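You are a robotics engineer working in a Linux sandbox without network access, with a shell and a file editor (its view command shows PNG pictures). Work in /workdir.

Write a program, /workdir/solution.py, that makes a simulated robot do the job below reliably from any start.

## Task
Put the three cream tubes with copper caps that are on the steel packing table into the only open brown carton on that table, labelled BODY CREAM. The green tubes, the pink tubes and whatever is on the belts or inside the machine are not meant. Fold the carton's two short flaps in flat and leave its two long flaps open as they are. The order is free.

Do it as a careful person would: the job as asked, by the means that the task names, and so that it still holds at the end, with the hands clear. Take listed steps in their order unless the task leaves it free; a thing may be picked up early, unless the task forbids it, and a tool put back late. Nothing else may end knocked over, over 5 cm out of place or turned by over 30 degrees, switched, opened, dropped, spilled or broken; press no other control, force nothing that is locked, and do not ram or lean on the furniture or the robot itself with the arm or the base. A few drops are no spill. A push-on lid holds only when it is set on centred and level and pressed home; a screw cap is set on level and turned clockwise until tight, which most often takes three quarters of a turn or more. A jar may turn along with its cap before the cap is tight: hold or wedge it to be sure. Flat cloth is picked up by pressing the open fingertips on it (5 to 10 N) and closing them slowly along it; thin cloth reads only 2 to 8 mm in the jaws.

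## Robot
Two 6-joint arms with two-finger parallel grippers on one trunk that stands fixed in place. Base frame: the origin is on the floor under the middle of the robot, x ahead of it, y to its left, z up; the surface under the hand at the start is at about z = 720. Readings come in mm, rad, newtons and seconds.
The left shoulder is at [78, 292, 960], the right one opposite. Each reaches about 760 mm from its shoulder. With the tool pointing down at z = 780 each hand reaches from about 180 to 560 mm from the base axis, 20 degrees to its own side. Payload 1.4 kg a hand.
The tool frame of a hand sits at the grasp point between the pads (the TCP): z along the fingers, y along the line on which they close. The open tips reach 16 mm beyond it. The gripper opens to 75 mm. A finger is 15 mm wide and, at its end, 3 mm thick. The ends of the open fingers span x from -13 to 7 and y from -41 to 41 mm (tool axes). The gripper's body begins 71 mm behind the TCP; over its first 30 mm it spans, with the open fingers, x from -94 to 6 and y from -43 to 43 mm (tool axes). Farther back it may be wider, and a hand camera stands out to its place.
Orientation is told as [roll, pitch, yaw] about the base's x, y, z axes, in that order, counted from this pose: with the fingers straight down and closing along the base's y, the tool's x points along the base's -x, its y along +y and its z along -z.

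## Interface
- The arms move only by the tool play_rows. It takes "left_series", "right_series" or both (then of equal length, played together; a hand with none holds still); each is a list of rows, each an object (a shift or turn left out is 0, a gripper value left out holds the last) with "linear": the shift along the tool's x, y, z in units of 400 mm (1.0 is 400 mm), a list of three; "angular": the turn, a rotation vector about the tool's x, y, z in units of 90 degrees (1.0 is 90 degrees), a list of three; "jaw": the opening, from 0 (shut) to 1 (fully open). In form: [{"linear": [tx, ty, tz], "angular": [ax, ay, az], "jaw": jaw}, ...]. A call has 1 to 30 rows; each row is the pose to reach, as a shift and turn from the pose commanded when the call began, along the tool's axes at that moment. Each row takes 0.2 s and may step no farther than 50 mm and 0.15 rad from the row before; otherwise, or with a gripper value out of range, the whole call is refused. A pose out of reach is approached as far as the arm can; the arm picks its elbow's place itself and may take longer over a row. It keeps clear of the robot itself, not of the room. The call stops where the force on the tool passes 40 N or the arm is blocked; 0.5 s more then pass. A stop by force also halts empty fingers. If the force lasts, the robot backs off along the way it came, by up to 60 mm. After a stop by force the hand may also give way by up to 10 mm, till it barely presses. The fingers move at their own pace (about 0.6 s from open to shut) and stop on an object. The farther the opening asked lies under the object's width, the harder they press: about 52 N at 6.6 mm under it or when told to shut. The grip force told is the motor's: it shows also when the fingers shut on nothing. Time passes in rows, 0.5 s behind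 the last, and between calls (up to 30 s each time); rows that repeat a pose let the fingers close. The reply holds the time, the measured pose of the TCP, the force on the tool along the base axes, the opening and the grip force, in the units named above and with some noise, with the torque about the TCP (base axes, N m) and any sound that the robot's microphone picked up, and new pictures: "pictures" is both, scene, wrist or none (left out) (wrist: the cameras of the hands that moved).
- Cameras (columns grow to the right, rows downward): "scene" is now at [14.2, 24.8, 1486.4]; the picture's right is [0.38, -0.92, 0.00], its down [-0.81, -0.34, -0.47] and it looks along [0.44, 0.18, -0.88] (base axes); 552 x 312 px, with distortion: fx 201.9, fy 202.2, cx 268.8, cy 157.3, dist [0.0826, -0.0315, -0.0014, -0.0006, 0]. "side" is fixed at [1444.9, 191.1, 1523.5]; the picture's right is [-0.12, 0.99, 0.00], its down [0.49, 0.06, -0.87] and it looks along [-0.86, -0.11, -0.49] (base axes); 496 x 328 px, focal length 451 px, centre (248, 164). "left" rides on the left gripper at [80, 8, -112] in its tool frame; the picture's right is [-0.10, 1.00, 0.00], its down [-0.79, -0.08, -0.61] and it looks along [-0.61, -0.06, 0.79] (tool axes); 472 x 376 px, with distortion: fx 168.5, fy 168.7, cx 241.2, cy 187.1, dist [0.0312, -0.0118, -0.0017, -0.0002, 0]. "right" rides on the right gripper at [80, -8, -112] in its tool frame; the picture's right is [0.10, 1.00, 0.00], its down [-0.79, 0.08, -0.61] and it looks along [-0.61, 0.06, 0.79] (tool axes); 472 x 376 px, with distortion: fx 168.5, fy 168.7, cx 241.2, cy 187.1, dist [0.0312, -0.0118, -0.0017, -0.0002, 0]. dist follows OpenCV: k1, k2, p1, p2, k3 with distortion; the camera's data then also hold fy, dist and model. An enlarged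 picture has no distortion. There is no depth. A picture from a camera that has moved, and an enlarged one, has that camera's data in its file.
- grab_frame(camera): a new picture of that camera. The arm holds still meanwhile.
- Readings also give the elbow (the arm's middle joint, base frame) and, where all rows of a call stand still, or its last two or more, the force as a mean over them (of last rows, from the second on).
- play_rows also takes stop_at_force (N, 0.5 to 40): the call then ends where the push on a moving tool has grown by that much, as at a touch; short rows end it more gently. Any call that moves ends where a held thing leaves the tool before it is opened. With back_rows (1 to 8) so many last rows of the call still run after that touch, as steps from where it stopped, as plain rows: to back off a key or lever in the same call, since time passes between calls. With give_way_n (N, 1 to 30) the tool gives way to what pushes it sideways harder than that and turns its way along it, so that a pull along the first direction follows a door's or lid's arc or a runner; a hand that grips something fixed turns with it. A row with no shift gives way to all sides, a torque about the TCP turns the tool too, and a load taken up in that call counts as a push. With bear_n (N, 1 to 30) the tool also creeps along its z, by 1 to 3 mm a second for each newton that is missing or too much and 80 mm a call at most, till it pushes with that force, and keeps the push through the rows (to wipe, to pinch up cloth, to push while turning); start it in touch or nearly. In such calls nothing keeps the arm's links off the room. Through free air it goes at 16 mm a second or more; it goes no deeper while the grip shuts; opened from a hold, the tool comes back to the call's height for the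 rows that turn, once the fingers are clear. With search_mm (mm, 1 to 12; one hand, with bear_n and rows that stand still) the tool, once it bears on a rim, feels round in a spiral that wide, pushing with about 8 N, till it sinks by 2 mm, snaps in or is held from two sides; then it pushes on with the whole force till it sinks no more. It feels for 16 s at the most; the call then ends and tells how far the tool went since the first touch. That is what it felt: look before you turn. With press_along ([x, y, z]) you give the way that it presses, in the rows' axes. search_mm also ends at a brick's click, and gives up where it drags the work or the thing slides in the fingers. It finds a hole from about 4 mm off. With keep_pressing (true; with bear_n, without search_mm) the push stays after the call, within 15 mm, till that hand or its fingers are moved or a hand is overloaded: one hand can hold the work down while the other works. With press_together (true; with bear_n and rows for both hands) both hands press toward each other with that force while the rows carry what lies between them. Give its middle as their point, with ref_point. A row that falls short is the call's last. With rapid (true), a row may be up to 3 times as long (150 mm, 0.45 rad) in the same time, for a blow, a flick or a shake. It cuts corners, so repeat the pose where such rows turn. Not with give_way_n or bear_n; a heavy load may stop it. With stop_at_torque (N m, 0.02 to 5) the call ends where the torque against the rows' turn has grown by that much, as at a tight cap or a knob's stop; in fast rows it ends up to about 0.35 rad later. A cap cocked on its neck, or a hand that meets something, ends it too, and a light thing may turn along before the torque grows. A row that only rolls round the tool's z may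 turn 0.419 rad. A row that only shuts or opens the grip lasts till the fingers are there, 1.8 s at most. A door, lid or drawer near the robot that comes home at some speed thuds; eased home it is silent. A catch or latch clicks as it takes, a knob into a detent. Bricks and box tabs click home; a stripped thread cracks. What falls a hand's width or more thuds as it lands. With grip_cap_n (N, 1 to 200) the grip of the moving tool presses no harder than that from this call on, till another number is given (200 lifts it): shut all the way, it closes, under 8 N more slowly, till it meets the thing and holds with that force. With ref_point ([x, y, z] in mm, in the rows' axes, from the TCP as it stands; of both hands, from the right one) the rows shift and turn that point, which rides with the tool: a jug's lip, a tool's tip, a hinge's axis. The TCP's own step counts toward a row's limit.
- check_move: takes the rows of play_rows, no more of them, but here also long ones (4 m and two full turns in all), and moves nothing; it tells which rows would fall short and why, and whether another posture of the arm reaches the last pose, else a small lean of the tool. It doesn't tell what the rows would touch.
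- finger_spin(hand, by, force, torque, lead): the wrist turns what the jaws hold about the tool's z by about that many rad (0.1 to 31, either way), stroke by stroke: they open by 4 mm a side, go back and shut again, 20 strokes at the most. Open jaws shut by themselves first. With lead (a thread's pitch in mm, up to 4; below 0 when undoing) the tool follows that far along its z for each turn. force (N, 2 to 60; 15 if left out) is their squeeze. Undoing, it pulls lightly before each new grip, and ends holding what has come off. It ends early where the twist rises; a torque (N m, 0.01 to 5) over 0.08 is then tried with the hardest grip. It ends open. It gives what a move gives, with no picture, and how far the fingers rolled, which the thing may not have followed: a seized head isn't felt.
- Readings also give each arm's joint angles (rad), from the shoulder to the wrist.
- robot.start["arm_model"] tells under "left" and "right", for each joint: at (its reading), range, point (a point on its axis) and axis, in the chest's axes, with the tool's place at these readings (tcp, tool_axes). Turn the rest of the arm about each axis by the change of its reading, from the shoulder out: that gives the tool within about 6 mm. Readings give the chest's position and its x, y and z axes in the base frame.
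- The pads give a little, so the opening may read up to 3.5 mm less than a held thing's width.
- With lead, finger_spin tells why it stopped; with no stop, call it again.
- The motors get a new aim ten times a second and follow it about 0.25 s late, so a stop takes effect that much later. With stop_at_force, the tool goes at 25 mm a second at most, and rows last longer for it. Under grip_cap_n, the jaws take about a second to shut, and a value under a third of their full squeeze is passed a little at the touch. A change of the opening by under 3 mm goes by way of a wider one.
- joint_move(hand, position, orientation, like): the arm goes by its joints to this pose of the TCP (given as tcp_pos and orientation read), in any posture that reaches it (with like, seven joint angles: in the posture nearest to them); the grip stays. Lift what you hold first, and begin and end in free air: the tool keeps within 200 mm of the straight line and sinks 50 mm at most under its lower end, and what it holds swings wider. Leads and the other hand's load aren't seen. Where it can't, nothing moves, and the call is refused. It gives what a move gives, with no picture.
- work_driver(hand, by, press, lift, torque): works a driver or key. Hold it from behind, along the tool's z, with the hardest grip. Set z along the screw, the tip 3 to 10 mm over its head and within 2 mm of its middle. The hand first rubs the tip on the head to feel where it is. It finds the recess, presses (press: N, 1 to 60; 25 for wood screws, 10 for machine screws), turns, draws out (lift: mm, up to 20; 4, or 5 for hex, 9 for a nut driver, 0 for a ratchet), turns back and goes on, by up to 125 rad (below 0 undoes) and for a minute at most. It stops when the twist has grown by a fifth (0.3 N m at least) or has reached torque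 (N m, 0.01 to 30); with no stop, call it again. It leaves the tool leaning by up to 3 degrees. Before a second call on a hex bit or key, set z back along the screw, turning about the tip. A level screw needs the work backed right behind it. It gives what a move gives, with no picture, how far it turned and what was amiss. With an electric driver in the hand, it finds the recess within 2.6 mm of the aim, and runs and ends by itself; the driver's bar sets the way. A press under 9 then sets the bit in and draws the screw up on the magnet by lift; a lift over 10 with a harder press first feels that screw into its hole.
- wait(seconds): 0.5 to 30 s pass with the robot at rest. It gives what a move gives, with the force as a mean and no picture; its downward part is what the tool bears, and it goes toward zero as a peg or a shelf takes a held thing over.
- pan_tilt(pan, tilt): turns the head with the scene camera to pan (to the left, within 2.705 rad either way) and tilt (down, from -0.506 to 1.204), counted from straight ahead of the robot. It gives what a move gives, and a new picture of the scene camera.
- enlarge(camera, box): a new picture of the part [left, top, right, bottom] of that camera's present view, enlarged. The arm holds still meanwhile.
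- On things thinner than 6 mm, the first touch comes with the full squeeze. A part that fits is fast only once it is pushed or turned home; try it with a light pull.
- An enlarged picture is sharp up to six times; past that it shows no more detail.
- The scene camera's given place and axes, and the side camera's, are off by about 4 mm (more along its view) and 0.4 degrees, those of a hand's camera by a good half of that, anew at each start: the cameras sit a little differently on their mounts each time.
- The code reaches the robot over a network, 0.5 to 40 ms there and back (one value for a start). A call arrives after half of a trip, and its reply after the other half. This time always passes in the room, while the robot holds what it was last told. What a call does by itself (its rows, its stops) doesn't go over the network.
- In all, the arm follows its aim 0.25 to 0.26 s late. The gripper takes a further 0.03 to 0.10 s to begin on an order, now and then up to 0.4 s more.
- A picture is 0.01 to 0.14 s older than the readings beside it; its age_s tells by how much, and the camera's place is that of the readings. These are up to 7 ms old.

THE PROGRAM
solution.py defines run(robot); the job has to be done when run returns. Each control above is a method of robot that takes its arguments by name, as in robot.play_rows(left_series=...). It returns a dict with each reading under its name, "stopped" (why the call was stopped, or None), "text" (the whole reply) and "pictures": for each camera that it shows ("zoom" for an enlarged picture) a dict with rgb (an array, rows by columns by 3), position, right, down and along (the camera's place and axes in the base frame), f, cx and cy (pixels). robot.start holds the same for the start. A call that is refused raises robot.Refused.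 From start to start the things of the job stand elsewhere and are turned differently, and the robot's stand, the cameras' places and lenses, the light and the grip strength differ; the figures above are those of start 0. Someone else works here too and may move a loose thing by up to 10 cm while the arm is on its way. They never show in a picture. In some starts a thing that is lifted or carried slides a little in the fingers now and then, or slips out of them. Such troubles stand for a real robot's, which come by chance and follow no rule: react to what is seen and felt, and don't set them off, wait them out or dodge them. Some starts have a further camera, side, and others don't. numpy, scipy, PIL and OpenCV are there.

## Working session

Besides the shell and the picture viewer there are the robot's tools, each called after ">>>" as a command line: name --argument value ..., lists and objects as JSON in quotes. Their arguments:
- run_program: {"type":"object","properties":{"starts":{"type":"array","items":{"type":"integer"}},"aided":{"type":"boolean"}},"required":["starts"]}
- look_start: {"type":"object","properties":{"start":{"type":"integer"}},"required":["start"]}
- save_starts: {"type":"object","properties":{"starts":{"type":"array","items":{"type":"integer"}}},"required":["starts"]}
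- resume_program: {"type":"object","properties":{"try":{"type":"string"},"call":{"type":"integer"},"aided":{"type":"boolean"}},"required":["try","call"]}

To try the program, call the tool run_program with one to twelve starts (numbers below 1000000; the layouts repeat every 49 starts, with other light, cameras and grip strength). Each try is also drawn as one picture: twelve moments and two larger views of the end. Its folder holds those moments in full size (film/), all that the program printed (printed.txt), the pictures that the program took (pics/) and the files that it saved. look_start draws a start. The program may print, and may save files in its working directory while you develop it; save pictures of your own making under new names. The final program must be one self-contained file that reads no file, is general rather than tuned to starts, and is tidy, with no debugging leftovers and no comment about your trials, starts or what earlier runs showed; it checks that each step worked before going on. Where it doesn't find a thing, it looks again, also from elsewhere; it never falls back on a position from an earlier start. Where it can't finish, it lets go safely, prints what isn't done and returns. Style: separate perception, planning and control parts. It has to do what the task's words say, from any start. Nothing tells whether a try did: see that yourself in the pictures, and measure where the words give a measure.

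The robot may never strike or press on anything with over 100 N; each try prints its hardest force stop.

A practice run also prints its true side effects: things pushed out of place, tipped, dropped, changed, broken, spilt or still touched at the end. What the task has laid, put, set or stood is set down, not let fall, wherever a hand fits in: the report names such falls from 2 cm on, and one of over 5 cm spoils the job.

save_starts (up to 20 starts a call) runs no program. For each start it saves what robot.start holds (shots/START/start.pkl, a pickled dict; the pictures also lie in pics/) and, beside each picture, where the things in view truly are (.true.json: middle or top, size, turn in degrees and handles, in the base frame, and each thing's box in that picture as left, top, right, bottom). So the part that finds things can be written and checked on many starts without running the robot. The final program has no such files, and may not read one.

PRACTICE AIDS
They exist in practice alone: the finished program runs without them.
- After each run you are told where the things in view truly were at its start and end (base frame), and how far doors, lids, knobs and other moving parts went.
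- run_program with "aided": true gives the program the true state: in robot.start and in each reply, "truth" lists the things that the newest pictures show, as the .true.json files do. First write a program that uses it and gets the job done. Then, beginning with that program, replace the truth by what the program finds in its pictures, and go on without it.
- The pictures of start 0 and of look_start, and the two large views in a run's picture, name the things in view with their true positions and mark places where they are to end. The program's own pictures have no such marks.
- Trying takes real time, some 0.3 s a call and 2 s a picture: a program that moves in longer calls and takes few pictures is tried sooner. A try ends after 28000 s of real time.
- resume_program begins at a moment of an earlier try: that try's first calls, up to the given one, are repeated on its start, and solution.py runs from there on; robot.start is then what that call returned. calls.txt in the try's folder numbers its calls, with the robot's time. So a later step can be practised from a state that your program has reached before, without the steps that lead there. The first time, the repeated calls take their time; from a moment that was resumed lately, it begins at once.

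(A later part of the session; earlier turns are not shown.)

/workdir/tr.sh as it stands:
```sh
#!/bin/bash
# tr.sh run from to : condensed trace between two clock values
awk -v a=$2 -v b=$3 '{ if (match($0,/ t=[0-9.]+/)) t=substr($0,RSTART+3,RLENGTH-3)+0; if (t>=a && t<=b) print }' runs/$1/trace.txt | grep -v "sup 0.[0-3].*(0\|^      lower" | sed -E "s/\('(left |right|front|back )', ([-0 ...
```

```bash
cd /workdir && ./tr.sh 019_start86 0 2000 170 | head -120
```

```text
 travel left t=4.9 p=[ 198.8 518.6 1020.4] lag=[ 1.2 1.4 -0.4] o=75.0 
 travel right t=11.1 p=[ 199.2 -518.7 1019.8] lag=[ 0.8 -1.3 0.2] o=75.2 
 #1 carton [421.3 99.8] -89.5 flaps [-35.7 -35.5 -34.9 -35.3] +-[1.5 1.8]  sup 0.94/156 
 #1 carton [415.8 100.1] 16.3 flaps [-34.9 -35.5 -34.8 -35.4] +-[3.3 1.8]  sup 0.37/166 
 #1 carton [420.3 101.2] -17.6 flaps [-34.8 -34.8 -35.2 -34.1] +-[3.1 1.7]  sup 0.33/158 
 #1 carton [667. -18.2] -6.9 flaps [-35. -36.9 -34.7 -35. ] +-[3.4 2. ]  sup 0.28/164 
 #1 carton [401.5 78.2] -3.0 flaps [-34.6 -31.9 -34.6 -36.1] +-[3. 1.8]  sup 0.39/159 
 #1 carton [447.2 76.7] 1.3 flaps [-34.9 -35.5 -35.1 -35.6] +-[3.4 1.4]  sup 0.42/163 
 TRUE [left -35, right-35] [[428, 99, 777], [430, 304, 730], [370, -257, 730], [510, -256, 730]]
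 #2 carton [421.2 99.7] -89.5 flaps [-36. -35.3 -34.1 -34.6] +-[0.8 1. ]  sup 0.90/156 
 #2 tube [ 363.4 -259.6] -90.1  sup 0.91/69 
 #2 tube [ 502.6 -258.8] -90.1  sup 0.90/66 
 #2 tube [424.1 299.1] -90.0  sup 0.95/44 
SURVEY carton [421.2 99.7] -89.5 flaps [-36. -35.3 -34.1 -34.6] loose [[363, -260], [503, -259], [424, 299]] filled 0 (6.6s)
PLAN total 502 flaps [-36. -35.3] left cost 440 tube [424.1 299.1] flip False place 41 pitch -24 tilt -0 Slot(lane=-34, lift=0.0) end 0 (54.7s)
PLAN total 444 flaps [-80. -35.3] left cost 440 tube [424.1 299.1] flip False place 41 pitch -24 tilt -0 Slot(lane=-34, lift=0.0) end 0 (43.7s)
PLAN total 71 flaps [-36. -80.] right cost 49 tube [ 363.4 -259.6] flip True place -16 pitch -4 tilt -0 Slot(lane=34, lift=0.0) end 1 (44.6s)
SWINGPLAN side 1 to -80 left cost 0 
 swing left t=47.2 p=[ 200.1 519.8 1020.2] lag=[-0.1 0.2 -0.2] o=0.0 
 travel left t=52.7 p=[416. 206.9 942.6] lag=[ 3.5 -2.1 -1.2] o=0.0 
 TRUE [left -35, right-35, back -35, front-35] [[428, 99, 777], [430, 304, 730], [370, -257, 730], [510, -256, 730]]
 #3 carton [421.2 99.7] -89.5 flaps [-36. -35.2 -34.6 -34.7] +-[1.7 1.1] bias [-3.3 -2.7 -2.2 1.2 -2.7 -2.4] sup 0.90/100 
 adapted cost 0 
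 swing left t=54.7 p=[421.4 204.4 906.2] lag=[-1.4 0.2 -4.8] o=0.0 
 TRUE [left -35, right-35, back -35, front-35] [[428, 99, 777], [430, 304, 730], [370, -257, 730], [510, -256, 730]]
 #4 carton [421.2 99.7] -89.5 flaps [-36. -34.9 -34.6 -34.6] +-[1.7 1. ] bias [-4.2 -3.9 -2.1 0.9 -3.1 -3. ] sup 0.89/94 
 push_flap left t=56.7 p=[420.1 234. 877.8] lag=[-0.3 1.6 -3.1] o=0.0 
 TRUE [left -35, right-56.6, back -35, front-35] [[428, 99, 777], [430, 304, 730], [370, -257, 730], [510, -256, 730]]
 #5 carton [421.2 99.7] -89.5 flaps [-36. -56.6 -34.6 -34.8] +-[1.7 1.2] bias [-4.8 -4.3 -1.5 1.2 -3.3 -2.7] sup 0.93/71 
 push_flap left t=58.2 p=[420.4 241.6 865.6] lag=[-1.3 1.9 -5.8] o=0.0 
 TRUE [left -35, right-70.8, back -35, front-35] [[428, 99, 777], [430, 304, 730], [370, -257, 730], [510, -256, 730]]
 #6 carton [421.2 99.7] -89.5 flaps [-36. -70. -34.5 -34.8] +-[1.7 1.3] bias [-5. -4.6 -0.8 1.3 -3.3 -2.5] sup 0.95/59 
 push_flap left t=59.5 p=[420.5 243.8 857.1] lag=[-1.6 2.5 -6.2] o=0.0 
 TRUE [left -35, right-79.5, back -35, front-35] [[428, 99, 777], [430, 304, 730], [370, -257, 730], [510, -256, 730]]
 #7 carton [421.2 99.7] -89.5 flaps [-36. -78.8 -34.4 -34.7] +-[1.7 1.4] bias [-4.8 -4.7 -0.8 1.4 -3.4 -2.6] sup 0.92/60 
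 withdraw left t=61.3 p=[419.1 239.5 907.2] lag=[ 0.7 -2.8 6.1] o=0.0 
 travel left t=66.8 p=[ 196.5 513.9 1015.9] lag=[-1.3 1.4 3.3] o=0.0 
 TRUE [left -35, right-79.6] [[428, 99, 777], [430, 304, 730], [370, -257, 730], [510, -256, 730]]
 #9 carton [421.5 99.6] -89.6 flaps [-35.6 -80.7 -33.6 -34.8] +-[0.8 1.9]  sup 0.89/156 
 #9 tube [ 363.4 -259.6] -90.1  sup 0.91/69 
 #9 tube [ 502.6 -258.8] -90.1  sup 0.90/66 
 #11 tube [ 364.9 -257.7] -90.1  sup 0.90/68 
 #11 tube [ 504.3 -257.1] -90.1  sup 0.90/66 
SURVEY carton [421.5 99.6] -89.6 flaps [-35.6 -80.7 -33.6 -34.8] loose [[363, -260], [503, -259]] filled 0 (7.7s)
PLAN total 110 flaps [-35.6 -80.7] right cost 60 tube [ 502.6 -258.8] flip False place 44 pitch 12 tilt 1 Slot(lane=-34, lift=0.0) end 0 (33.8s)
PLAN total 14 flaps [-80. -80.7] right cost 10 tube [ 363.4 -259.6] flip False place 43 pitch 4 tilt 0 Slot(lane=-34, lift=0.0) end 0 (22.2s)
SWINGPLAN side 0 to -80 right cost 0 (1.1s)
 swing right t=107.2 p=[ 200. -519.3 1020.3] lag=[ 0. -0.7 -0.3] o=0.0 
 travel right t=113.5 p=[422.5 -4.3 949.1] lag=[-3.2 -2.6 -7.5] o=0.0 
 TRUE [left -35, right-79.6, back -35, front-35] [[428, 99, 777], [430, 304, 730], [370, -257, 730], [510, -256, 730]]
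 #14 carton [421.5 99.6] -89.6 flaps [-36. -80.4 -34.1 -34.7] +-[1.1 1.5] bias [-1.5 -5.9 -0.6 -8.9 -0.9 2.8] sup 0.88/112 
 adapted cost 0 
 swing right t=115.6 p=[420.3 -6.9 896.2] lag=[0.6 0.8 5.3] o=0.0 
 TRUE [left -35, right-79.6, back -35, front-35] [[428, 99, 777], [430, 304, 730], [370, -257, 730], [510, -256, 730]]
 #15 carton [421.5 99.6] -89.6 flaps [-35.2 -80.5 -34.1 -34.7] +-[0.9 1.5] bias [-2.1 -6.5 0.5 -9.8 -0.6 3.3] sup 0.87/111 
 push_flap right t=117.6 p=[420.6 -36.4 870.8] lag=[ 0.5 -0.1 4.3] o=0.0 
 TRUE [left -68.3, right-79.6, back -35, front-35] [[428, 99, 777], [430, 304, 730], [370, -257, 730], [510, -256, 730]]
 #16 carton [421.5 99.6] -89.6 flaps [-67.7 -80.7 -34.1 -34.8] +-[1.5 1.5] bias [ -2.8 -5.6 1.3 -10.4 -1. 3. ] sup 0.90/84 
 push_flap right t=118.8 p=[419.9 -38.1 865.2] lag=[ 0.6 -0. 4.5] o=0.0 
 TRUE [left -75.5, right-79.5, back -35, front-35] [[428, 99, 777], [430, 304, 730], [370, -257, 730], [510, -256, 730]]
 #17 carton [421.4 99.6] -89.6 flaps [-75. -80.7 -34. -34.8] +-[1.7 1.5] bias [ -2.6 -5.6 2. -10.6 -1.4 2.9] sup 0.90/82 
 push_flap right t=119.8 p=[419.8 -39. 861.4] lag=[ 0.9 -0.5 4.1] o=0.0 
 TRUE [left -80.5, right-79.5, back -35, front-35] [[428, 99, 777], [430, 304, 730], [370, -257, 730], [510, -256, 730]]
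 #18 carton [421.5 99.6] -89.6 flaps [-79.8 -80.8 -34. -34.8] +-[1.8 1.4] bias [ -2.9 -5.7 1.7 -10.7 -1.4 2.8] sup 0.89/85 
 withdraw right t=121.6 p=[420.1 -38.5 904.8] lag=[1.1 0.7 8.6] o=0.0 
 travel right t=127.9 p=[ 199.4 -527.7 1019.1] lag=[-2.3 2. 2.6] o=0.0 
 TRUE [left -80.5, right-79.5] [[428, 99, 777], [430, 304, 730], [370, -257, 730], [510, -256, 730]]
 #21 carton [421.3 99.8] -89.7 flaps [-80.1 -82.1 -33.7 -34.8] +-[2.2 1.9]  sup 0.86/157 
 #21 tube [ 363.3 -259.7] -90.0  sup 0.92/69 
 #21 tube [ 502.6 -258.9] -90.2  sup 0.91/66 
 #23 tube [ 364.9 -257.8] -90.1  sup 0.90/68 
 #23 tube [ 504.2 -257.2] -90.1  sup 0.91/66 
SURVEY carton [421.3 99.8] -89.7 flaps [-80.1 -82.1 -33.7 -34.8] loose [[363, -260], [503, -259]] filled 0 (9.1s)
PLAN total 14 flaps [-80.1 -82.1] right cost 10 tube [ 502.6 -258.9] flip False place 43 pitch 4 tilt 0 Slot(lane=-34, lift=0.0) end 0 (19.1s)
 travel right t=166.8 p=[ 503.1 -310. 841.4] lag=[-0.7 3.1 -6.4] o=59.9 
 TRUE [left -80.5, right-79.5] [[428, 99, 777], [430, 304, 730], [370, -257, 730], [510, -256, 730]]
 #26 tube [ 502.9 -259. ] -90.2 bias [-5.9 1.1 -0.1 -4.3 5.4 2.7] sup 0.92/75 
 pick right t=168.5 p=[ 504.9 -305.7 784.7] lag=[-2.1 0.6 -6.7] o=59.9 
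 TRUE [left -80.5, right-79.5] [[428, 99, 777], [430, 304, 730], [370, -257, 730], [510, -256, 730]]
 #27 tube [ 503.1 -259.7] -90.2 bias [-6.6 4. 0.8 -5.3 5.8 2.9] sup 0.91/72 
 pick right t=170.3 p=[ 504.2 -304.5 739.4] lag=[-3.4 0.5 -6. ] o=59.9 
 pick right t=171.7 p=[ 504. -304.5 739.4] lag=[-3.2 0.5 -6. ] o=40.3 
 withdraw right t=173.7 p=[ 497.5 -306.1 822.7] lag=[ 5.4 -1.6 12.3] o=40.3 
 TRUE [left -80.5, right-79.5] [[428, 99, 777], [430, 304, 730], [370, -257, 730], [504, -257, 812]]
 #28 held d=[ 0.1 -0.7 2.3 -0.4 -3. -0.7] tip [ 45.1 0.3 -10.8] sup 0.92/27 
 descent cost 4 rest [ -0.2 -16.4 19.6] 
 travel right t=178.3 p=[384.8 49.2 940.4] lag=[0.3 0.4 0.3] o=40.3 
 TRUE [left -80.5, right-79.5, back -35, front-35] [[428, 99, 777], [430, 304, 730], [370, -257, 730], [396, 85, 928]]
 #29 held d=[-0.3 0.3 0.2 0.1 1. 0. ] tip [ 45.4 0.6 -10.7] sup 0.96/31 
 #29 carton [421.3 99.8] -89.7 flaps [-80. -82.1 -33.8 -34.9] +-[1.5 1.7] bias [ -1.9 -8.4 -0.1 -10.9 -1.8 1.7] sup 0.92/75 
 descent cost 5 rest [ 0. -13. 18.9] 
 place right t=180.8 p=[391.7 56.8 871.3] lag=[-0.3 -0.4 -0.5] o=40.3 
 TRUE [left -80.5, right-79.5, back -35, front-35] [[428, 99, 777], [430, 304, 730], [370, -257, 730], [396, 104, 861]]
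 #30 held d=[ 0.5 -0.6 0.5 0.4 1.5 -1.2] tip [ 44.7 -0.1 -10.1] sup 0.92/33 
 #30 carton [421.4 99.8] -89.7 flaps [-80. -82.1 -34. -34.9] +-[1.5 1.7] bias [ -3.4 -10.3 -1.1 -10.6 -1.7 2.4] sup 0.86/63 
 descent cost 6 rest [ -0.3 -12.2 19.5] 
 lowered: tube at [409. 101.6 735.3] 
 let_go right t=190.1 p=[412.9 58.7 747.4] lag=[-0.2 -3.4 -4.5] o=51.6 
 withdraw right t=193.0 p=[385.8 51.4 931.5] lag=[-0.6 1.2 8. ] o=51.6 
 TRUE [left -80.5, right-79.5, back -35, front-35] [[428, 99, 777], [430, 304, 730], [370, -257, 730], [415, 106, 736]]
 #31 carton [421.3 99.8] -89.7 flaps [-80. -81.7 -35.6 -36.7] +-[1.6 1.5] bias [ -2.6 -11.2 -2.1 -10.6 -1.9 1.6] sup 0.86/108 
 filling 0.31 
 travel right t=199.5 p=[ 199.7 -533.3 1017.7] lag=[-2.3 2.1 0.2] o=51.6 
 TRUE [left -80.5, right-79.5] [[428, 99, 777], [430, 304, 730], [370, -257, 730], [415, 106, 736]]
 #34 carton [421.4 99.7] -89.8 flaps [-80.3 -82.7 -34.3 -34.9] +-[2.2 1.8]  sup 0.86/157 
 #34 tube [ 363.4 -259.5] -90.0  sup 0.91/69 
 #36 tube [ 364.8 -257.7] -90.1  sup 0.90/68 
SURVEY carton [421.4 99.7] -89.8 flaps [-80.3 -82.7 -34.3 -34.9] loose [[363, -260]] filled 1 (7.5s)
PLAN total 4 flaps [-80.3 -82.7] right cost 4 tube [ 363.4 -259.5] flip False place 37 pitch -1 tilt 5 Slot(lane=34, lift=0.0) end 0 (8.2s)
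 travel right t=225.9 p=[ 361.7 -299.1 836.8] lag=[-3. 1.2 -2.4] o=60.3 
 TRUE [left -80.5, right-79.5, back -35] [[428, 99, 777], [430, 304, 730], [370, -257, 730], [415, 106, 736]]
 #39 tube [ 363.7 -259.4] -90.1 bias [-4.4 -1.9 -0.1 -5.2 4.1 2.5] sup 0.89/75 
 pick right t=227.6 p=[ 364.7 -296.8 780.9] lag=[-3.1 -1.4 -3.5] o=60.3 
 TRUE [left -80.5, right-79.5, back -35] [[428, 99, 777], [430, 304, 730], [370, -257, 730], [415, 106, 736]]
 #40 tube [ 363.7 -259.9] -90.1 bias [-4.6 -0.1 0.5 -6. 4.2 2.8] sup 0.92/74 
 pick right t=229.6 p=[ 363.4 -299.7 739.5] lag=[-3.2 -0.6 -3.5] o=60.3 
 pick right t=231.0 p=[ 363.3 -299.6 739.4] lag=[-3.1 -0.7 -3.4] o=41.3 
 withdraw right t=233.1 p=[ 353.3 -299.1 828.1] lag=[5.6 0.9 6.3] o=41.3 
 TRUE [left -80.5, right-79.5, back -35] [[428, 99, 777], [430, 304, 730], [359, -258, 818], [415, 106, 736]]
 #41 held d=[ 0.4 0. 2.1 0.6 -2.7 -0.1] tip [ 40.7 0.9 -10.3] sup 0.97/30 
```

```bash
cd /workdir && ./tr.sh 019_start86 240 2000 170 | grep -v "TRUE\|travel\|withdraw" | cut -c1-160 | head -130
```

```text
 place right t=242.3 p=[447.7 58.7 869.6] lag=[ 3. -0.2 -1.5] o=41.3 
 #43 held d=[ 0.4 0.3 -0.6 -1.4 0.6 -0.5] tip [ 39.3 0.8 -10.3] sup 0.85/33 
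 #43 carton [421.4 99.8] -89.8 flaps [-80.3 -82.7 -34.4 -34.9] +-[1.4 1.7] bias [ -3.6 -10.3 -2.1 -10.4 -0.6 1.4] sup 0.87/60 
 descent cost 4 rest [-1.7 19. 17.8] (1.2s)
 lowered: tube at [446.6 101. 734.9] 
 let_go right t=252.8 p=[448.4 64.6 746.7] lag=[-7. -1.2 -8.3] o=52.0 
 #44 carton [421.4 99.7] -89.8 flaps [-80.3 -82. -36. -35.7] +-[1.4 1.5] bias [ -5.7 -8.9 -4.2 -10.5 -0. 2.7] sup 0.85/103 
 filling 0.64 
 #47 carton [423.3 100.7] -90.6 flaps [-80.3 -82.9 -34.6 -34.9] +-[2.1 1.8]  sup 0.86/158 
SURVEY carton [423.3 100.7] -90.6 flaps [-80.3 -82.9 -34.6 -34.9] loose [] filled 2 (7.4s)
 #52 carton [423.3 100.7] -90.6 flaps [-80.1 -82.6 -34.7 -35. ] +-[1.5 1.5] bias [-2.7 0.3 -3. 0.5 -2.9 -2.6] sup 0.89/133 
 filling 0.59 
 #53 carton [423.3 100.7] -90.6 flaps [-80.3 -82.2 -34.8 -34.9] +-[1.7 1.4] bias [-2.9 2.7 -0.4 2.5 -2.6 -3. ] sup 0.84/82 
 #53 tube [424.8 302.4] -90.6 bias [-2.9 2.7 -0.4 2.5 -2.6 -3. ] sup 0.99/53 
PLAN total 2 flaps [-80.3 -82.9] left cost 2 tube [424.8 302.4] flip False place 15 pitch -5 tilt -0 Slot(lane=0, lift=16.0) end 0 (4.5s)
 #54 tube [424.9 302.2] -90.5 bias [-1.1 2.6 -2. 3.2 0.9 -3. ] sup 0.99/45 
 pick left t=309.5 p=[426.3 286.9 778.4] lag=[-1.5 -0.4 -3.6] o=59.9 
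 #55 tube [424.9 302.3] -90.5 bias [-1.1 2.4 -2.3 2.8 0.8 -2.9] sup 0.75/8 
Looking again: the tube is not where it was
 #58 carton [423.2 100.6] -90.6 flaps [-80.4 -83. -34.1 -34.9] +-[2.1 1.8]  sup 0.86/158 
SURVEY carton [423.2 100.6] -90.6 flaps [-80.4 -83. -34.1 -34.9] loose [] filled 2 (7.2s)
 #63 carton [423.2 100.6] -90.6 flaps [-80.2 -82.6 -34.2 -35. ] +-[1.5 1.5] bias [-2.5 0.2 -2.9 0.5 -2.9 -2.5] sup 0.90/135 
 filling 0.60 
 #64 carton [423.2 100.6] -90.6 flaps [-80.4 -82.2 -34.3 -34.9] +-[1.7 1.4] bias [-3.6 2.6 -0.1 2.6 -2.9 -3. ] sup 0.86/84 
 #64 tube [425.1 302.2] -90.7 bias [-3.6 2.6 -0.1 2.6 -2.9 -3. ] sup 0.99/53 
PLAN total 2 flaps [-80.4 -83. ] left cost 2 tube [425.1 302.2] flip False place 15 pitch -5 tilt -0 Slot(lane=0, lift=16.0) end 0 (3.1s)
 #65 tube [425.1 302. ] -90.5 bias [-0.9 2.6 -2.2 3.1 0.7 -3.1] sup 1.00/45 
 pick left t=360.1 p=[427.5 286.9 780.6] lag=[-2.5 -0.5 -5.9] o=59.9 
 #66 tube [425.2 302. ] -90.6 bias [-1.3 2.6 -2.3 3. 0.9 -2.6] sup 0.82/10 
Looking again: the tube is not where it was
 #69 carton [423.3 100.6] -90.6 flaps [-80.4 -83. -33.8 -34.9] +-[2.1 1.8]  sup 0.86/158 
SURVEY carton [423.3 100.6] -90.6 flaps [-80.4 -83. -33.8 -34.9] loose [] filled 2 (5.9s)
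SWINGPLAN side 0 to 90 right cost 14 (2.1s)
SWINGPLAN side 1 to 90 left cost 13 (1.6s)
SWINGPLAN side 1 to 90 left cost 13 (1.6s)
 swing left t=382.5 p=[ 200.7 519.6 1016.8] lag=[-0.7 0.4 3.2] o=0.0 
 #74 carton [423.3 100.6] -90.6 flaps [-80.4 -78.9 -34.1 -35. ] +-[1.7 1.4] bias [-6. 1.2 -3.8 3.9 -3.6 -3.4] sup 0.89/59 
 adapted cost 9 
 swing left t=388.2 p=[426.6 278.1 828.6] lag=[-1.5 -3.6 -3.4] o=0.0 
 #75 carton [423.3 100.6] -90.6 flaps [-80.4 -78.9 -33.9 -35.1] +-[1.7 1.2] bias [-6.5 0.6 -3.7 3.9 -4. -3.1] sup 0.84/65 
 push_flap left t=391.0 p=[424.8 231. 886.1] lag=[-0.1 -0.5 3. ] o=0.0 
 #76 carton [423.3 100.6] -90.6 flaps [-80.4 -24.1 -33.9 -35.1] +-[1.7 0.9] bias [-6.6 1.1 -4.4 3.1 -3.7 -2.9] sup 0.87/90 
 push_flap left t=393.4 p=[424.3 179.6 889.3] lag=[-0.1 -1.4 1.6] o=0.0 
 #77 carton [423.3 100.6] -90.6 flaps [-80.4 30.5 -34. -35.2] +-[1.7 1. ] bias [-6.9 2. -4.3 2.4 -3.8 -2.6] sup 0.84/91 
 push_flap left t=395.4 p=[425.3 153.4 868.5] lag=[-1.4 -1.3 -5.9] o=0.0 
 #78 carton [423.3 100.6] -90.6 flaps [-80.4 64. -33.9 -35.2] +-[1.7 1.2] bias [-6.4 2.3 -3. 2. -4.1 -2.6] sup 0.87/90 
 push_flap left t=396.9 p=[425.5 146.6 852.9] lag=[-1.2 -0.6 -5.4] o=0.0 
 #79 carton [423.3 100.6] -90.6 flaps [-80.4 82.6 -34. -35.2] +-[1.7 1.7] bias [-6.1 2.3 -3.1 2.1 -4.2 -2.6] sup 0.85/87 
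 push_flap left t=397.8 p=[426.2 145.7 846.5] lag=[-1.6 -0.7 -5. ] o=0.0 ['heard: thud']
 #80 carton [423.3 100.6] -90.6 flaps [-80.4 90.1 -34. -35.3] +-[1.7 2. ] bias [-6. 2.2 -2.7 2. -4.1 -2.5] sup 0.85/85 
 #83 carton [422.9 100.9] -90.5 flaps [-80.4 92. -34.3 -34.6] +-[2.1 1.9]  sup 0.88/149 
 #83 tube [423.8 299.6] -90.1  sup 0.89/64 
SURVEY carton [422.9 100.9] -90.5 flaps [-80.4 92. -34.3 -34.6] loose [[424, 300]] filled 2 (2.6s)
PLAN total 326 flaps [-80.4 92. ] left cost 326 tube [423.8 299.6] flip False place -6 pitch -20 tilt 6 Slot(lane=0, lift=16.0) end 0 (4.4s)
PLAN total 4 flaps [-80.4 -80. ] left cost 4 tube [423.8 299.6] flip False place 11 pitch -10 tilt -0 Slot(lane=0, lift=16.0) end 1 (3.2s)
SWINGPLAN side 1 to -80 left cost 88 (1.9s)
 swing left t=418.5 p=[ 200.6 519.1 1018.7] lag=[-0.6 0.9 1.3] o=0.0 
 #84 carton [423. 100.9] -90.5 flaps [-80.2 92.4 -34.4 -35.1] +-[1.2 1.8] bias [-2.7 -0.1 -5. 0.2 -3.4 -2.6] sup 0.92/108 
 adapted cost 93 
 swing left t=426.7 p=[392.3 106.1 814. ] lag=[-0.3 3.7 -4.3] o=0.0 
 #85 carton [423. 100.9] -90.5 flaps [-80.4 92. -34.6 -35.4] +-[1.3 1.6] bias [-3.4 -1.2 -4.7 0.2 -3.8 -3. ] sup 0.90/77 
 push_flap left t=430.2 p=[393. 146.8 878.7] lag=[-0.3 1.5 4.2] o=0.0 
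 #86 carton [422.9 100.9] -90.5 flaps [-79.9 39.5 -34.3 -35.1] +-[1.3 1.5] bias [-3.6 -1.5 -4.3 0.2 -3.2 -3. ] sup 0.86/80 
 push_flap left t=433.0 p=[393. 198. 893.7] lag=[0.5 1.6 3.2] o=0.0 
 #87 carton [422.9 100.9] -90.5 flaps [-79.9 -16.7 -34.3 -35. ] +-[1.1 1.5] bias [-3.6 -0.7 -3.3 0.4 -2.6 -2.9] sup 0.86/85 
 push_flap left t=435.0 p=[393.2 232.7 871. ] lag=[0.7 2.4 1.5] o=0.0 
 #88 carton [422.9 100.9] -90.5 flaps [-79.9 -60.2 -34.2 -35. ] +-[1.1 2.6] bias [-3.7 -0.4 -2.3 0.7 -2.3 -2.8] sup 0.86/87 
 push_flap left t=436.4 p=[393.6 240.5 860.2] lag=[0.3 1.1 1.2] o=0.0 
 #89 carton [422.9 100.9] -90.5 flaps [-79.8 -75. -34.3 -35.1] +-[1.1 3.5] bias [-3.5 0.4 -2.3 0.8 -3.1 -2.9] sup 0.87/89 
 push_flap left t=437.4 p=[395.6 243. 858.4] lag=[-1.4 0.7 -1.4] o=0.0 
 #90 carton [422.9 100.9] -90.5 flaps [-79.9 -78.3 -34.2 -35.2] +-[1.2 3.8] bias [-3.7 0.6 -2.3 0.7 -3. -2.9] sup 0.86/87 
 #92 carton [423.2 100.5] -90.6 flaps [-80. -78.9 -33.9 -34.8] +-[2.1 2. ]  sup 0.86/158 
 #92 tube [424.2 299. ] -89.8  sup 0.92/40 
SURVEY carton [423.2 100.5] -90.6 flaps [-80. -78.9 -33.9 -34.8] loose [[424, 299]] filled 2 (3.0s)
PLAN total 5 flaps [-80. -78.9] left cost 5 tube [424.2 299. ] flip False place 10 pitch -13 tilt 0 Slot(lane=0, lift=16.0) end 0 (4.3s)
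 #93 tube [424.3 298.9] -89.7 bias [-1.4 1.2 -3. 1.7 1.3 -2.3] sup 0.97/52 
 pick left t=457.5 p=[424. 288.9 775.5] lag=[ 0.3 -1. -1.3] o=59.7 
 #94 tube [424.5 298.8] -89.8 bias [-2.3 1.4 -3. 1.8 1.6 -1.6] sup 0.96/14 
Looking again: the tube is not where it was
 #96 carton [423.2 100.5] -90.6 flaps [-79.9 -79.2 -33.7 -34.8] +-[2.1 1.9]  sup 0.86/158 
 #96 tube [424.2 298.9] -89.8  sup 0.92/40 
SURVEY carton [423.2 100.5] -90.6 flaps [-79.9 -79.2 -33.7 -34.8] loose [[424, 299]] filled 2 (2.7s)
PLAN total 5 flaps [-79.9 -79.2] left cost 5 tube [424.2 298.9] flip False place 11 pitch -12 tilt 0 Slot(lane=0, lift=16.0) end 1 (3.2s)
 #97 tube [424.3 298.9] -89.7 bias [-1. 1.5 -2.8 2. 0.8 -2.4] sup 0.99/50 
 pick left t=476.0 p=[425.4 288.4 776.6] lag=[-1.2 -0.7 -2.3] o=59.7 
 #98 tube [424.5 298.9] -89.8 bias [-1.7 1.5 -3. 1.8 1.1 -1.7] sup 0.89/10 
Looking again: the tube is not where it was
 #100 carton [423.2 100.6] -90.6 flaps [-79.8 -79.3 -33.6 -34.9] +-[2.1 1.9]  sup 0.86/158 
SURVEY carton [423.2 100.6] -90.6 flaps [-79.8 -79.3 -33.6 -34.9] loose [] filled 2 (7.3s)
SWINGPLAN side 0 to 90 right cost 13 (3.8s)
SWINGPLAN side 1 to 90 left cost 12 (1.8s)
SWINGPLAN side 1 to 90 left cost 12 (2.1s)
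 swing left t=500.9 p=[ 200.8 519.6 1017.5] lag=[-0.8 0.4 2.5] o=0.0 
 #105 carton [423.3 100.6] -90.6 flaps [-79.8 -75.9 -33.8 -34.9] +-[1.7 1.4] bias [-5.8 1.4 -4.2 3.4 -3.7 -3.5] sup 0.88/57 
 adapted cost 9 
 swing left t=507.0 p=[426.6 277.4 833.2] lag=[-1.4 -2.9 -3.9] o=0.0 
 #106 carton [423.3 100.6] -90.6 flaps [-79.8 -75.7 -33.7 -35. ] +-[1.7 1.2] bias [-6.7 1. -3.9 3.7 -4.2 -3.3] sup 0.86/61 
 push_flap left t=509.8 p=[426.1 228.9 888.6] lag=[-1.4 -1.4 2.2] o=0.0 
 #107 carton [423.2 100.6] -90.6 flaps [-79.8 -21.2 -33.6 -35. ] +-[1.7 0.9] bias [-6.3 1.1 -4.7 3. -3.7 -2.8] sup 0.86/89 
 push_flap left t=512.3 p=[423.7 176.5 887.4] lag=[ 0.5 -1. 2.3] o=0.0 
 #108 carton [423.3 100.5] -90.6 flaps [-79.8 33.9 -33.8 -35.1] +-[1.7 0.9] bias [-6.7 1.8 -4.2 2.3 -3.7 -2.5] sup 0.84/93 
 push_flap left t=514.1 p=[425.3 151.5 869. ] lag=[-1.4 0.4 -6.3] o=0.0 
 #109 carton [423.2 100.6] -90.6 flaps [-79.8 64.2 -33.7 -35.2] +-[1.7 1.2] bias [-6.4 2. -3.3 2.1 -4.1 -2.7] sup 0.86/90 
 push_flap left t=515.5 p=[425.7 145.5 853.4] lag=[-1.5 0.3 -6.2] o=0.0 
 #110 carton [423.2 100.6] -90.6 flaps [-79.8 81.9 -33.8 -35.2] +-[1.7 1.6] bias [-5.9 2.3 -3. 2.1 -4.1 -2.5] sup 0.86/87 
 push_flap left t=516.7 p=[425.9 145.2 846.2] lag=[-1.3 -0.3 -5.2] o=0.0 ['heard: thud']
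 #111 carton [423.2 100.6] -90.6 flaps [-79.8 90.5 -33.8 -35.2] +-[1.7 1.9] bias [-5.9 2.2 -2.9 2.2 -4.1 -2.6] sup 0.85/85 
 #114 carton [422.9 100.9] -90.5 flaps [-79.9 92.4 -34.1 -34.5] +-[2.1 2. ]  sup 0.88/149 
SURVEY carton [422.9 100.9] -90.5 flaps [-79.9 92.4 -34.1 -34.5] loose [] filled 2 (6.5s)
SWINGPLAN side 0 to 90 right cost 13 (1.8s)
SWINGPLAN side 0 to 90 right cost 13 (1.9s)
 swing right t=538.6 p=[ 200.1 -520.2 1019.8] lag=[-0.1 0.2 0.2] o=0.2 
 #119 carton [422.9 100.9] -90.5 flaps [-80.5 92.3 -34.3 -34.6] +-[1.3 0.9] bias [-6.4 3.1 -9.2 -8.4 3.7 1.5] sup 0.92/85 
 adapted cost 11 
 swing right t=545.6 p=[423.7 -75.3 827.4] lag=[-1.9 0.5 -5.5] o=0.2 
 #120 carton [422.9 100.9] -90.5 flaps [-80.1 92.5 -34.4 -34.6] +-[1.1 0.9] bias [ -5.1 4. -10.7 -8.7 3.5 0.1] sup 0.92/94 
 push_flap right t=548.4 p=[420.2 -33. 881.7] lag=[2.1 2. 6.2] o=0.2 
 #121 carton [422.9 100.9] -90.5 flaps [-34.6 92.4 -34.3 -34.6] +-[0.9 1. ] bias [ -6. 2. -11.8 -9.7 3.1 0.3] sup 0.89/114 
 push_flap right t=550.8 p=[422.4 12.1 897.6] lag=[ 0.4 0.9 -3.2] o=0.2 
 #122 carton [422.9 100.9] -90.5 flaps [ 16.9 92.5 -34.4 -34.8] +-[0.9 1.2] bias [ -5.7 -0.8 -11.3 -10.1 1.9 0.2] sup 0.90/107 
 push_flap right t=553.5 p=[423.1 48.6 867.3] lag=[ 0.1 0.5 -4.6] o=0.2 
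 #123 carton [422.9 100.9] -90.5 flaps [ 70.3 92.2 -34.3 -34.5] +-[1.8 1.2] bias [ -5.9 -3.4 -10.8 -10.4 0.8 1. ] sup 0.94/96 
 push_flap right t=554.6 p=[423. 49.7 858.6] lag=[ 0.1 0.4 -5.9] o=0.2 
 #124 carton [422.9 100.9] -90.5 flaps [ 82.7 92.3 -34.3 -34.6] +-[2.5 1.2] bias [ -5.6 -4.1 -10.2 -10.4 0.6 1.1] sup 0.93/92 
 push_flap right t=555.6 p=[422.9 49.8 852.5] lag=[ 0.5 0.6 -5. ] o=0.2 ['heard: thud']
 #125 carton [422.9 100.9] -90.5 flaps [ 90.3 92.4 -34.3 -34.7] +-[2.9 1.2] bias [ -5.8 -4.6 -9.8 -10.5 0.6 1.3] sup 0.92/86 
 #128 carton [423. 100.5] -90.6 flaps [ 90.7 92.6 -34.2 -34.6] +-[2.1 2. ]  sup 0.91/151 
SURVEY carton [423. 100.5] -90.6 flaps [ 90.7 92.6 -34.2 -34.6] loose [] filled 2 (7.2s)
Not done: 1 of the tubes are not known to be in the carton
```

```bash
cd /workdir && cat runs/019_start73/printed.txt; grep -n "Looking again" runs/019_start73/trace.txt; ./tr.sh 019_start73 0 2000 170 | grep -v "travel\|withdraw" | awk '/Looking again/{f=1} {a[NR]=$0} END{for(i=1;i<=NR;i++) if(a[i]~/Looking again/){for(j=i-22;j<=i+26;j++) print a[j]}}' | cut -c1-175
```

```text
Looking again: the tube did not get down into the carton
Done: three tubes packed and both short flaps folded in.
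120:Looking again: the tube did not get down into the carton
SURVEY carton [561.3 2.3] 44.4 flaps [-37.8 -78.8 -36.3 -38. ] loose [[582, 301], [664, -262]] filled 1 (2.4s)
PLAN total 60 flaps [-37.8 -78.8] left cost 31 tube [581.6 301.2] flip False place 32 pitch -4 tilt -0 Slot(lane=34, lift=0.0) end 0 (6.5s)
 TRUE [left -76.3, right-35, back -35, front-35] [[560, 2, 777], [580, 304, 730], [566, -3, 736], [660, -256, 730]]
 #18 tube [581.8 301.2] -90.0 bias [-4. 1.1 -1.3 2. 3.8 -1. ] sup 0.92/75 
 pick left t=149.6 p=[583.2 272.4 781.6] lag=[-1.3 -3.2 -4.8] o=59.7 
 TRUE [left -76.3, right-35, back -35, front-35] [[560, 2, 777], [580, 304, 730], [566, -3, 736], [660, -256, 730]]
 #19 tube [581.6 301.3] -90.0 bias [-3. 0.8 -1.4 2.6 3.3 -1.1] sup 0.94/75 
 pick left t=151.5 p=[583.2 267.7 741.1] lag=[-2.8 -2.8 -6.9] o=59.7 
 pick left t=152.9 p=[581.4 266.9 738.2] lag=[-1. -2. -4.] o=42.4 
 TRUE [left -76.3, right-35, back -35, front-35] [[560, 2, 777], [577, 304, 812], [566, -3, 736], [660, -256, 730]]
 #20 held d=[ 0.4 -0.9 0.4 -0.4 -1.6 -0.9] tip [ 36. -1.2 -12.6] sup 0.95/34 
 descent cost 21 rest [-2.4 -5.9 25.4] 
 TRUE [left -76.3, right-35, back -35, front-35] [[560, 2, 777], [551, 10, 923], [566, -3, 736], [660, -256, 730]]
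 #21 held d=[ 2.5 -0. -0. 0.2 1.9 0.5] tip [ 33.3 -1.2 -12.5] sup 0.86/33 
 #21 carton [561.2 2.2] 44.4 flaps [-37.1 -78.8 -36.5 -38. ] +-[0.9 1.7] bias [ 2.8 6.9 -4.5 5. 3.1 -0.6] sup 0.96/71 
 descent cost 20 rest [-2.5 -4.5 25.1] 
 place left t=167.8 p=[580.3 25.5 869.5] lag=[ 2.1 -4.3 2.2] o=42.4 
 TRUE [left -76.3, right-35, back -35, front-35] [[560, 2, 777], [554, -2, 859], [566, -3, 736], [660, -256, 730]]
 #22 held d=[-0.4 -0. -0.6 -0.3 -0.7 0.3] tip [ 33.7 -1.2 -13.1] sup 0.89/33 
 #22 carton [561.3 2.2] 44.4 flaps [-37. -78.8 -36.1 -37.9] +-[1.2 1.7] bias [ 3.5 8.3 -4.3 5.1 3.1 -0.8] sup 0.94/72 
 descent cost 20 rest [-2.5 -4.4 25. ] 
 lowered: tube at [563.8 -7.5 779.4] 
Looking again: the tube did not get down into the carton
 TRUE [left -76.3, right-35] [[560, 2, 777], [229, 542, 1010], [566, -3, 736], [660, -256, 730]]
 #24 carton [561.3 2.2] 44.4 flaps [-37.9 -78.7 -36.2 -38.3] +-[2.5 1.1]  sup 0.86/133 
 #24 tube [ 664.5 -262.2] -90.0  sup 0.90/66 
 #24 tube [ 659.8 -195.5] 94.4  sup 0.62/45 
SURVEY carton [561.3 2.2] 44.4 flaps [-37.9 -78.7 -36.2 -38.3] loose [[664, -262]] filled 1 (3.4s)
 TRUE [left -76.3, right-35] [[560, 2, 777], [229, 542, 1010], [566, -3, 736], [660, -256, 730]]
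 #25 held d=[-2. 0.2 1. -0.1 -0.3 -0.3] tip [ 35.9 -1. -12.2] sup 0.94/31 
 descent cost 26 rest [-2.5 -8.6 26.8] 
 descent cost 29 rest [ -0.2 -15.3 23.9] 
 descent cost 26 rest [-2.5 -8.6 26.8] 
 TRUE [left -76.3, right-35, back -35, front-35] [[560, 2, 777], [542, 29, 925], [566, -3, 736], [660, -256, 730]]
 #26 held d=[ 2. -0.2 -0.3 0.1 -1.3 0.3] tip [ 34.1 -1.1 -12.4] sup 0.93/34 
 #26 carton [561.2 2.2] 44.4 flaps [-37.1 -78.7 -36.4 -38.3] +-[1. 1.7] bias [ 2.6 6.6 -3.4 4.3 2.4 -0.5] sup 0.96/70 
 descent cost 19 rest [-2.2 -4.9 24.4] 
 place left t=197.9 p=[581.5 24.1 868.6] lag=[ 2.3 -2.9 2.7] o=42.4 
 TRUE [left -76.3, right-35, back -35, front-35] [[560, 2, 777], [556, -4, 856], [566, -3, 736], [660, -256, 730]]
 #27 held d=[ 0.1 -0.2 -0.7 -0.3 -0.3 0.2] tip [ 34. -1.3 -13.1] sup 0.91/33 
 #27 carton [561.2 2.2] 44.4 flaps [-37.1 -78.7 -36.1 -38.1] +-[1.3 1.7] bias [ 3.2 8.1 -4.2 4.9 2.8 -0.9] sup 0.93/69 
 descent cost 19 rest [-2.3 -4.6 24.3] 
 lowered: tube at [564.6 -7.3 778.5] 
 let_go left t=204.7 p=[587.4 14.9 786.1] lag=[-0.2 1.9 -6.7] o=53.4 
 TRUE [left -76.1, right-35, back -35.1, front-34.7] [[561, 1, 777], [592, -34, 744], [566, -3, 736], [660, -256, 730]]
 #28 carton [561.3 2.3] 44.4 flaps [-37.2 -78.7 -36.8 -37.7] +-[0.9 1.7] bias [ 1.6 6.4 -4.6 4.2 3.2 -0.8] sup 0.91/103 
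 filling 0.50 
 TRUE [left -76.1, right-35] [[561, 1, 777], [592, -34, 744], [566, -3, 736], [660, -256, 730]]
 #30 carton [562.4 1.8] 44.2 flaps [-38. -78.5 -36.4 -37.9] +-[2.5 1.1]  sup 0.87/133 
```

```bash
cd /workdir && ls runs/019_start73 && for d in runs/01[5-9]*; do echo -n "$d: "; grep -h "lowered" $d/trace.txt | sed -E 's/.*\[ *([-0-9.]+) +([-0-9.]+) +([-0-9.]+) *\].*/\3/' | tr '\n' ' '; echo -n " | "; grep -h "TRUE" $d/trace.txt | tail -1 | sed -E 's/.*\] \[\[/[[/' ; done
```

```text
calls.txt
film
film.png
log.pkl
pics
printed.txt
solution.py
trace.txt
runs/015_start0: 745.8 754.9 763.1  | [[505.0, 96.0, 777.0], [513.0, 52.0, 736.0], [512.0, 123.0, 736.0], [513.0, 92.0, 747.0]]
runs/015_start12: 746.5 761.3 770.  | [[409.0, 136.0, 777.0], [368.0, 146.0, 736.0], [412.0, 149.0, 755.0], [419.0, 133.0, 736.0]]
runs/015_start26: 748.5 751.6 771.9  | [[438.0, 91.0, 777.0], [414.0, 90.0, 736.0], [436.0, 91.0, 758.0], [471.0, 87.0, 736.0]]
runs/015_start45: 736.7 751.8 771.9  | [[474.0, 86.0, 777.0], [486.0, 53.0, 736.0], [480.0, 112.0, 736.0], [490.0, 78.0, 757.0]]
runs/015_start48: 743.6 769.7 771.  | [[532.0, 39.0, 777.0], [546.0, 3.0, 736.0], [530.0, 54.0, 736.0], [548.0, 30.0, 756.0]]
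runs/015_start6: 740.1 752.6 768.9  | [[530.0, -6.0, 777.0], [536.0, 0.0, 748.0], [532.0, 39.0, 736.0], [540.0, -31.0, 736.0]]
runs/016_start0:  | runs/017_start0:  | runs/018_start49: 746.7 769.2 777.  | [[506.0, 96.0, 777.0], [514.0, 53.0, 736.0], [520.0, 94.0, 755.0], [509.0, 107.0, 736.0]]
runs/018_start62: 751.7 764.4 783.7  | [[400.0, 176.0, 777.0], [399.0, 184.0, 778.0], [406.0, 177.0, 757.0], [413.0, 177.0, 736.0]]
runs/018_start65: 745. 770.8 766.9  | [[529.0, 83.0, 777.0], [496.0, 92.0, 736.0], [550.0, 98.0, 755.0], [558.0, 86.0, 736.0]]
runs/018_start75: 739.1 754.4 770.9  | [[439.0, 91.0, 777.0], [418.0, 86.0, 736.0], [439.0, 100.0, 760.0], [472.0, 88.0, 736.0]]
runs/018_start78: 749.5 764.8 784.9  | [[485.0, 126.0, 777.0], [481.0, 129.0, 759.0], [480.0, 134.0, 736.0], [489.0, 138.0, 780.0]]
runs/018_start94: 750.8 770.2 775.6  | [[477.0, 85.0, 777.0], [490.0, 41.0, 739.0], [490.0, 80.0, 760.0], [482.0, 91.0, 736.0]]
runs/019_start56: 745.7 766.9 774.1  | [[538.0, 25.0, 777.0], [576.0, 18.0, 736.0], [543.0, 41.0, 754.0], [526.0, 31.0, 736.0]]
runs/019_start64: 746.1 743.7 776.7  | [[496.0, 160.0, 777.0], [522.0, 129.0, 736.0], [477.0, 184.0, 736.0], [502.0, 165.0, 753.0]]
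runs/019_start65: 745.4 766. 772.  | [[528.0, 82.0, 777.0], [500.0, 91.0, 736.0], [556.0, 83.0, 736.0], [528.0, 98.0, 755.0]]
runs/019_start68: 747.3 744.1 759.3  | [[489.0, 144.0, 777.0], [488.0, 110.0, 736.0], [489.0, 158.0, 746.0], [498.0, 188.0, 736.0]]
runs/019_start73: 757. 779.4 778.5 774.3  | [[561.0, 1.0, 777.0], [592.0, -33.0, 744.0], [566.0, -3.0, 736.0], [571.0, 15.0, 754.0]]
runs/019_start86: 735.3 734.9  | [[430.0, 100.0, 777.0], [430.0, 304.0, 730.0], [457.0, 105.0, 736.0], [399.0, 106.0, 736.0]]
runs/019_start89: 759.6 765.9 767.2  | [[481.0, -17.0, 777.0], [497.0, -20.0, 756.0], [490.0, 10.0, 736.0], [487.0, -40.0, 736.0]]grep: runs/016_start0/trace.txt: No such file or directory
grep: runs/016_start0/trace.txt: No such file or directory
grep: runs/017_start0/trace.txt: No such file or directory
grep: runs/017_start0/trace.txt: No such file or directory
```

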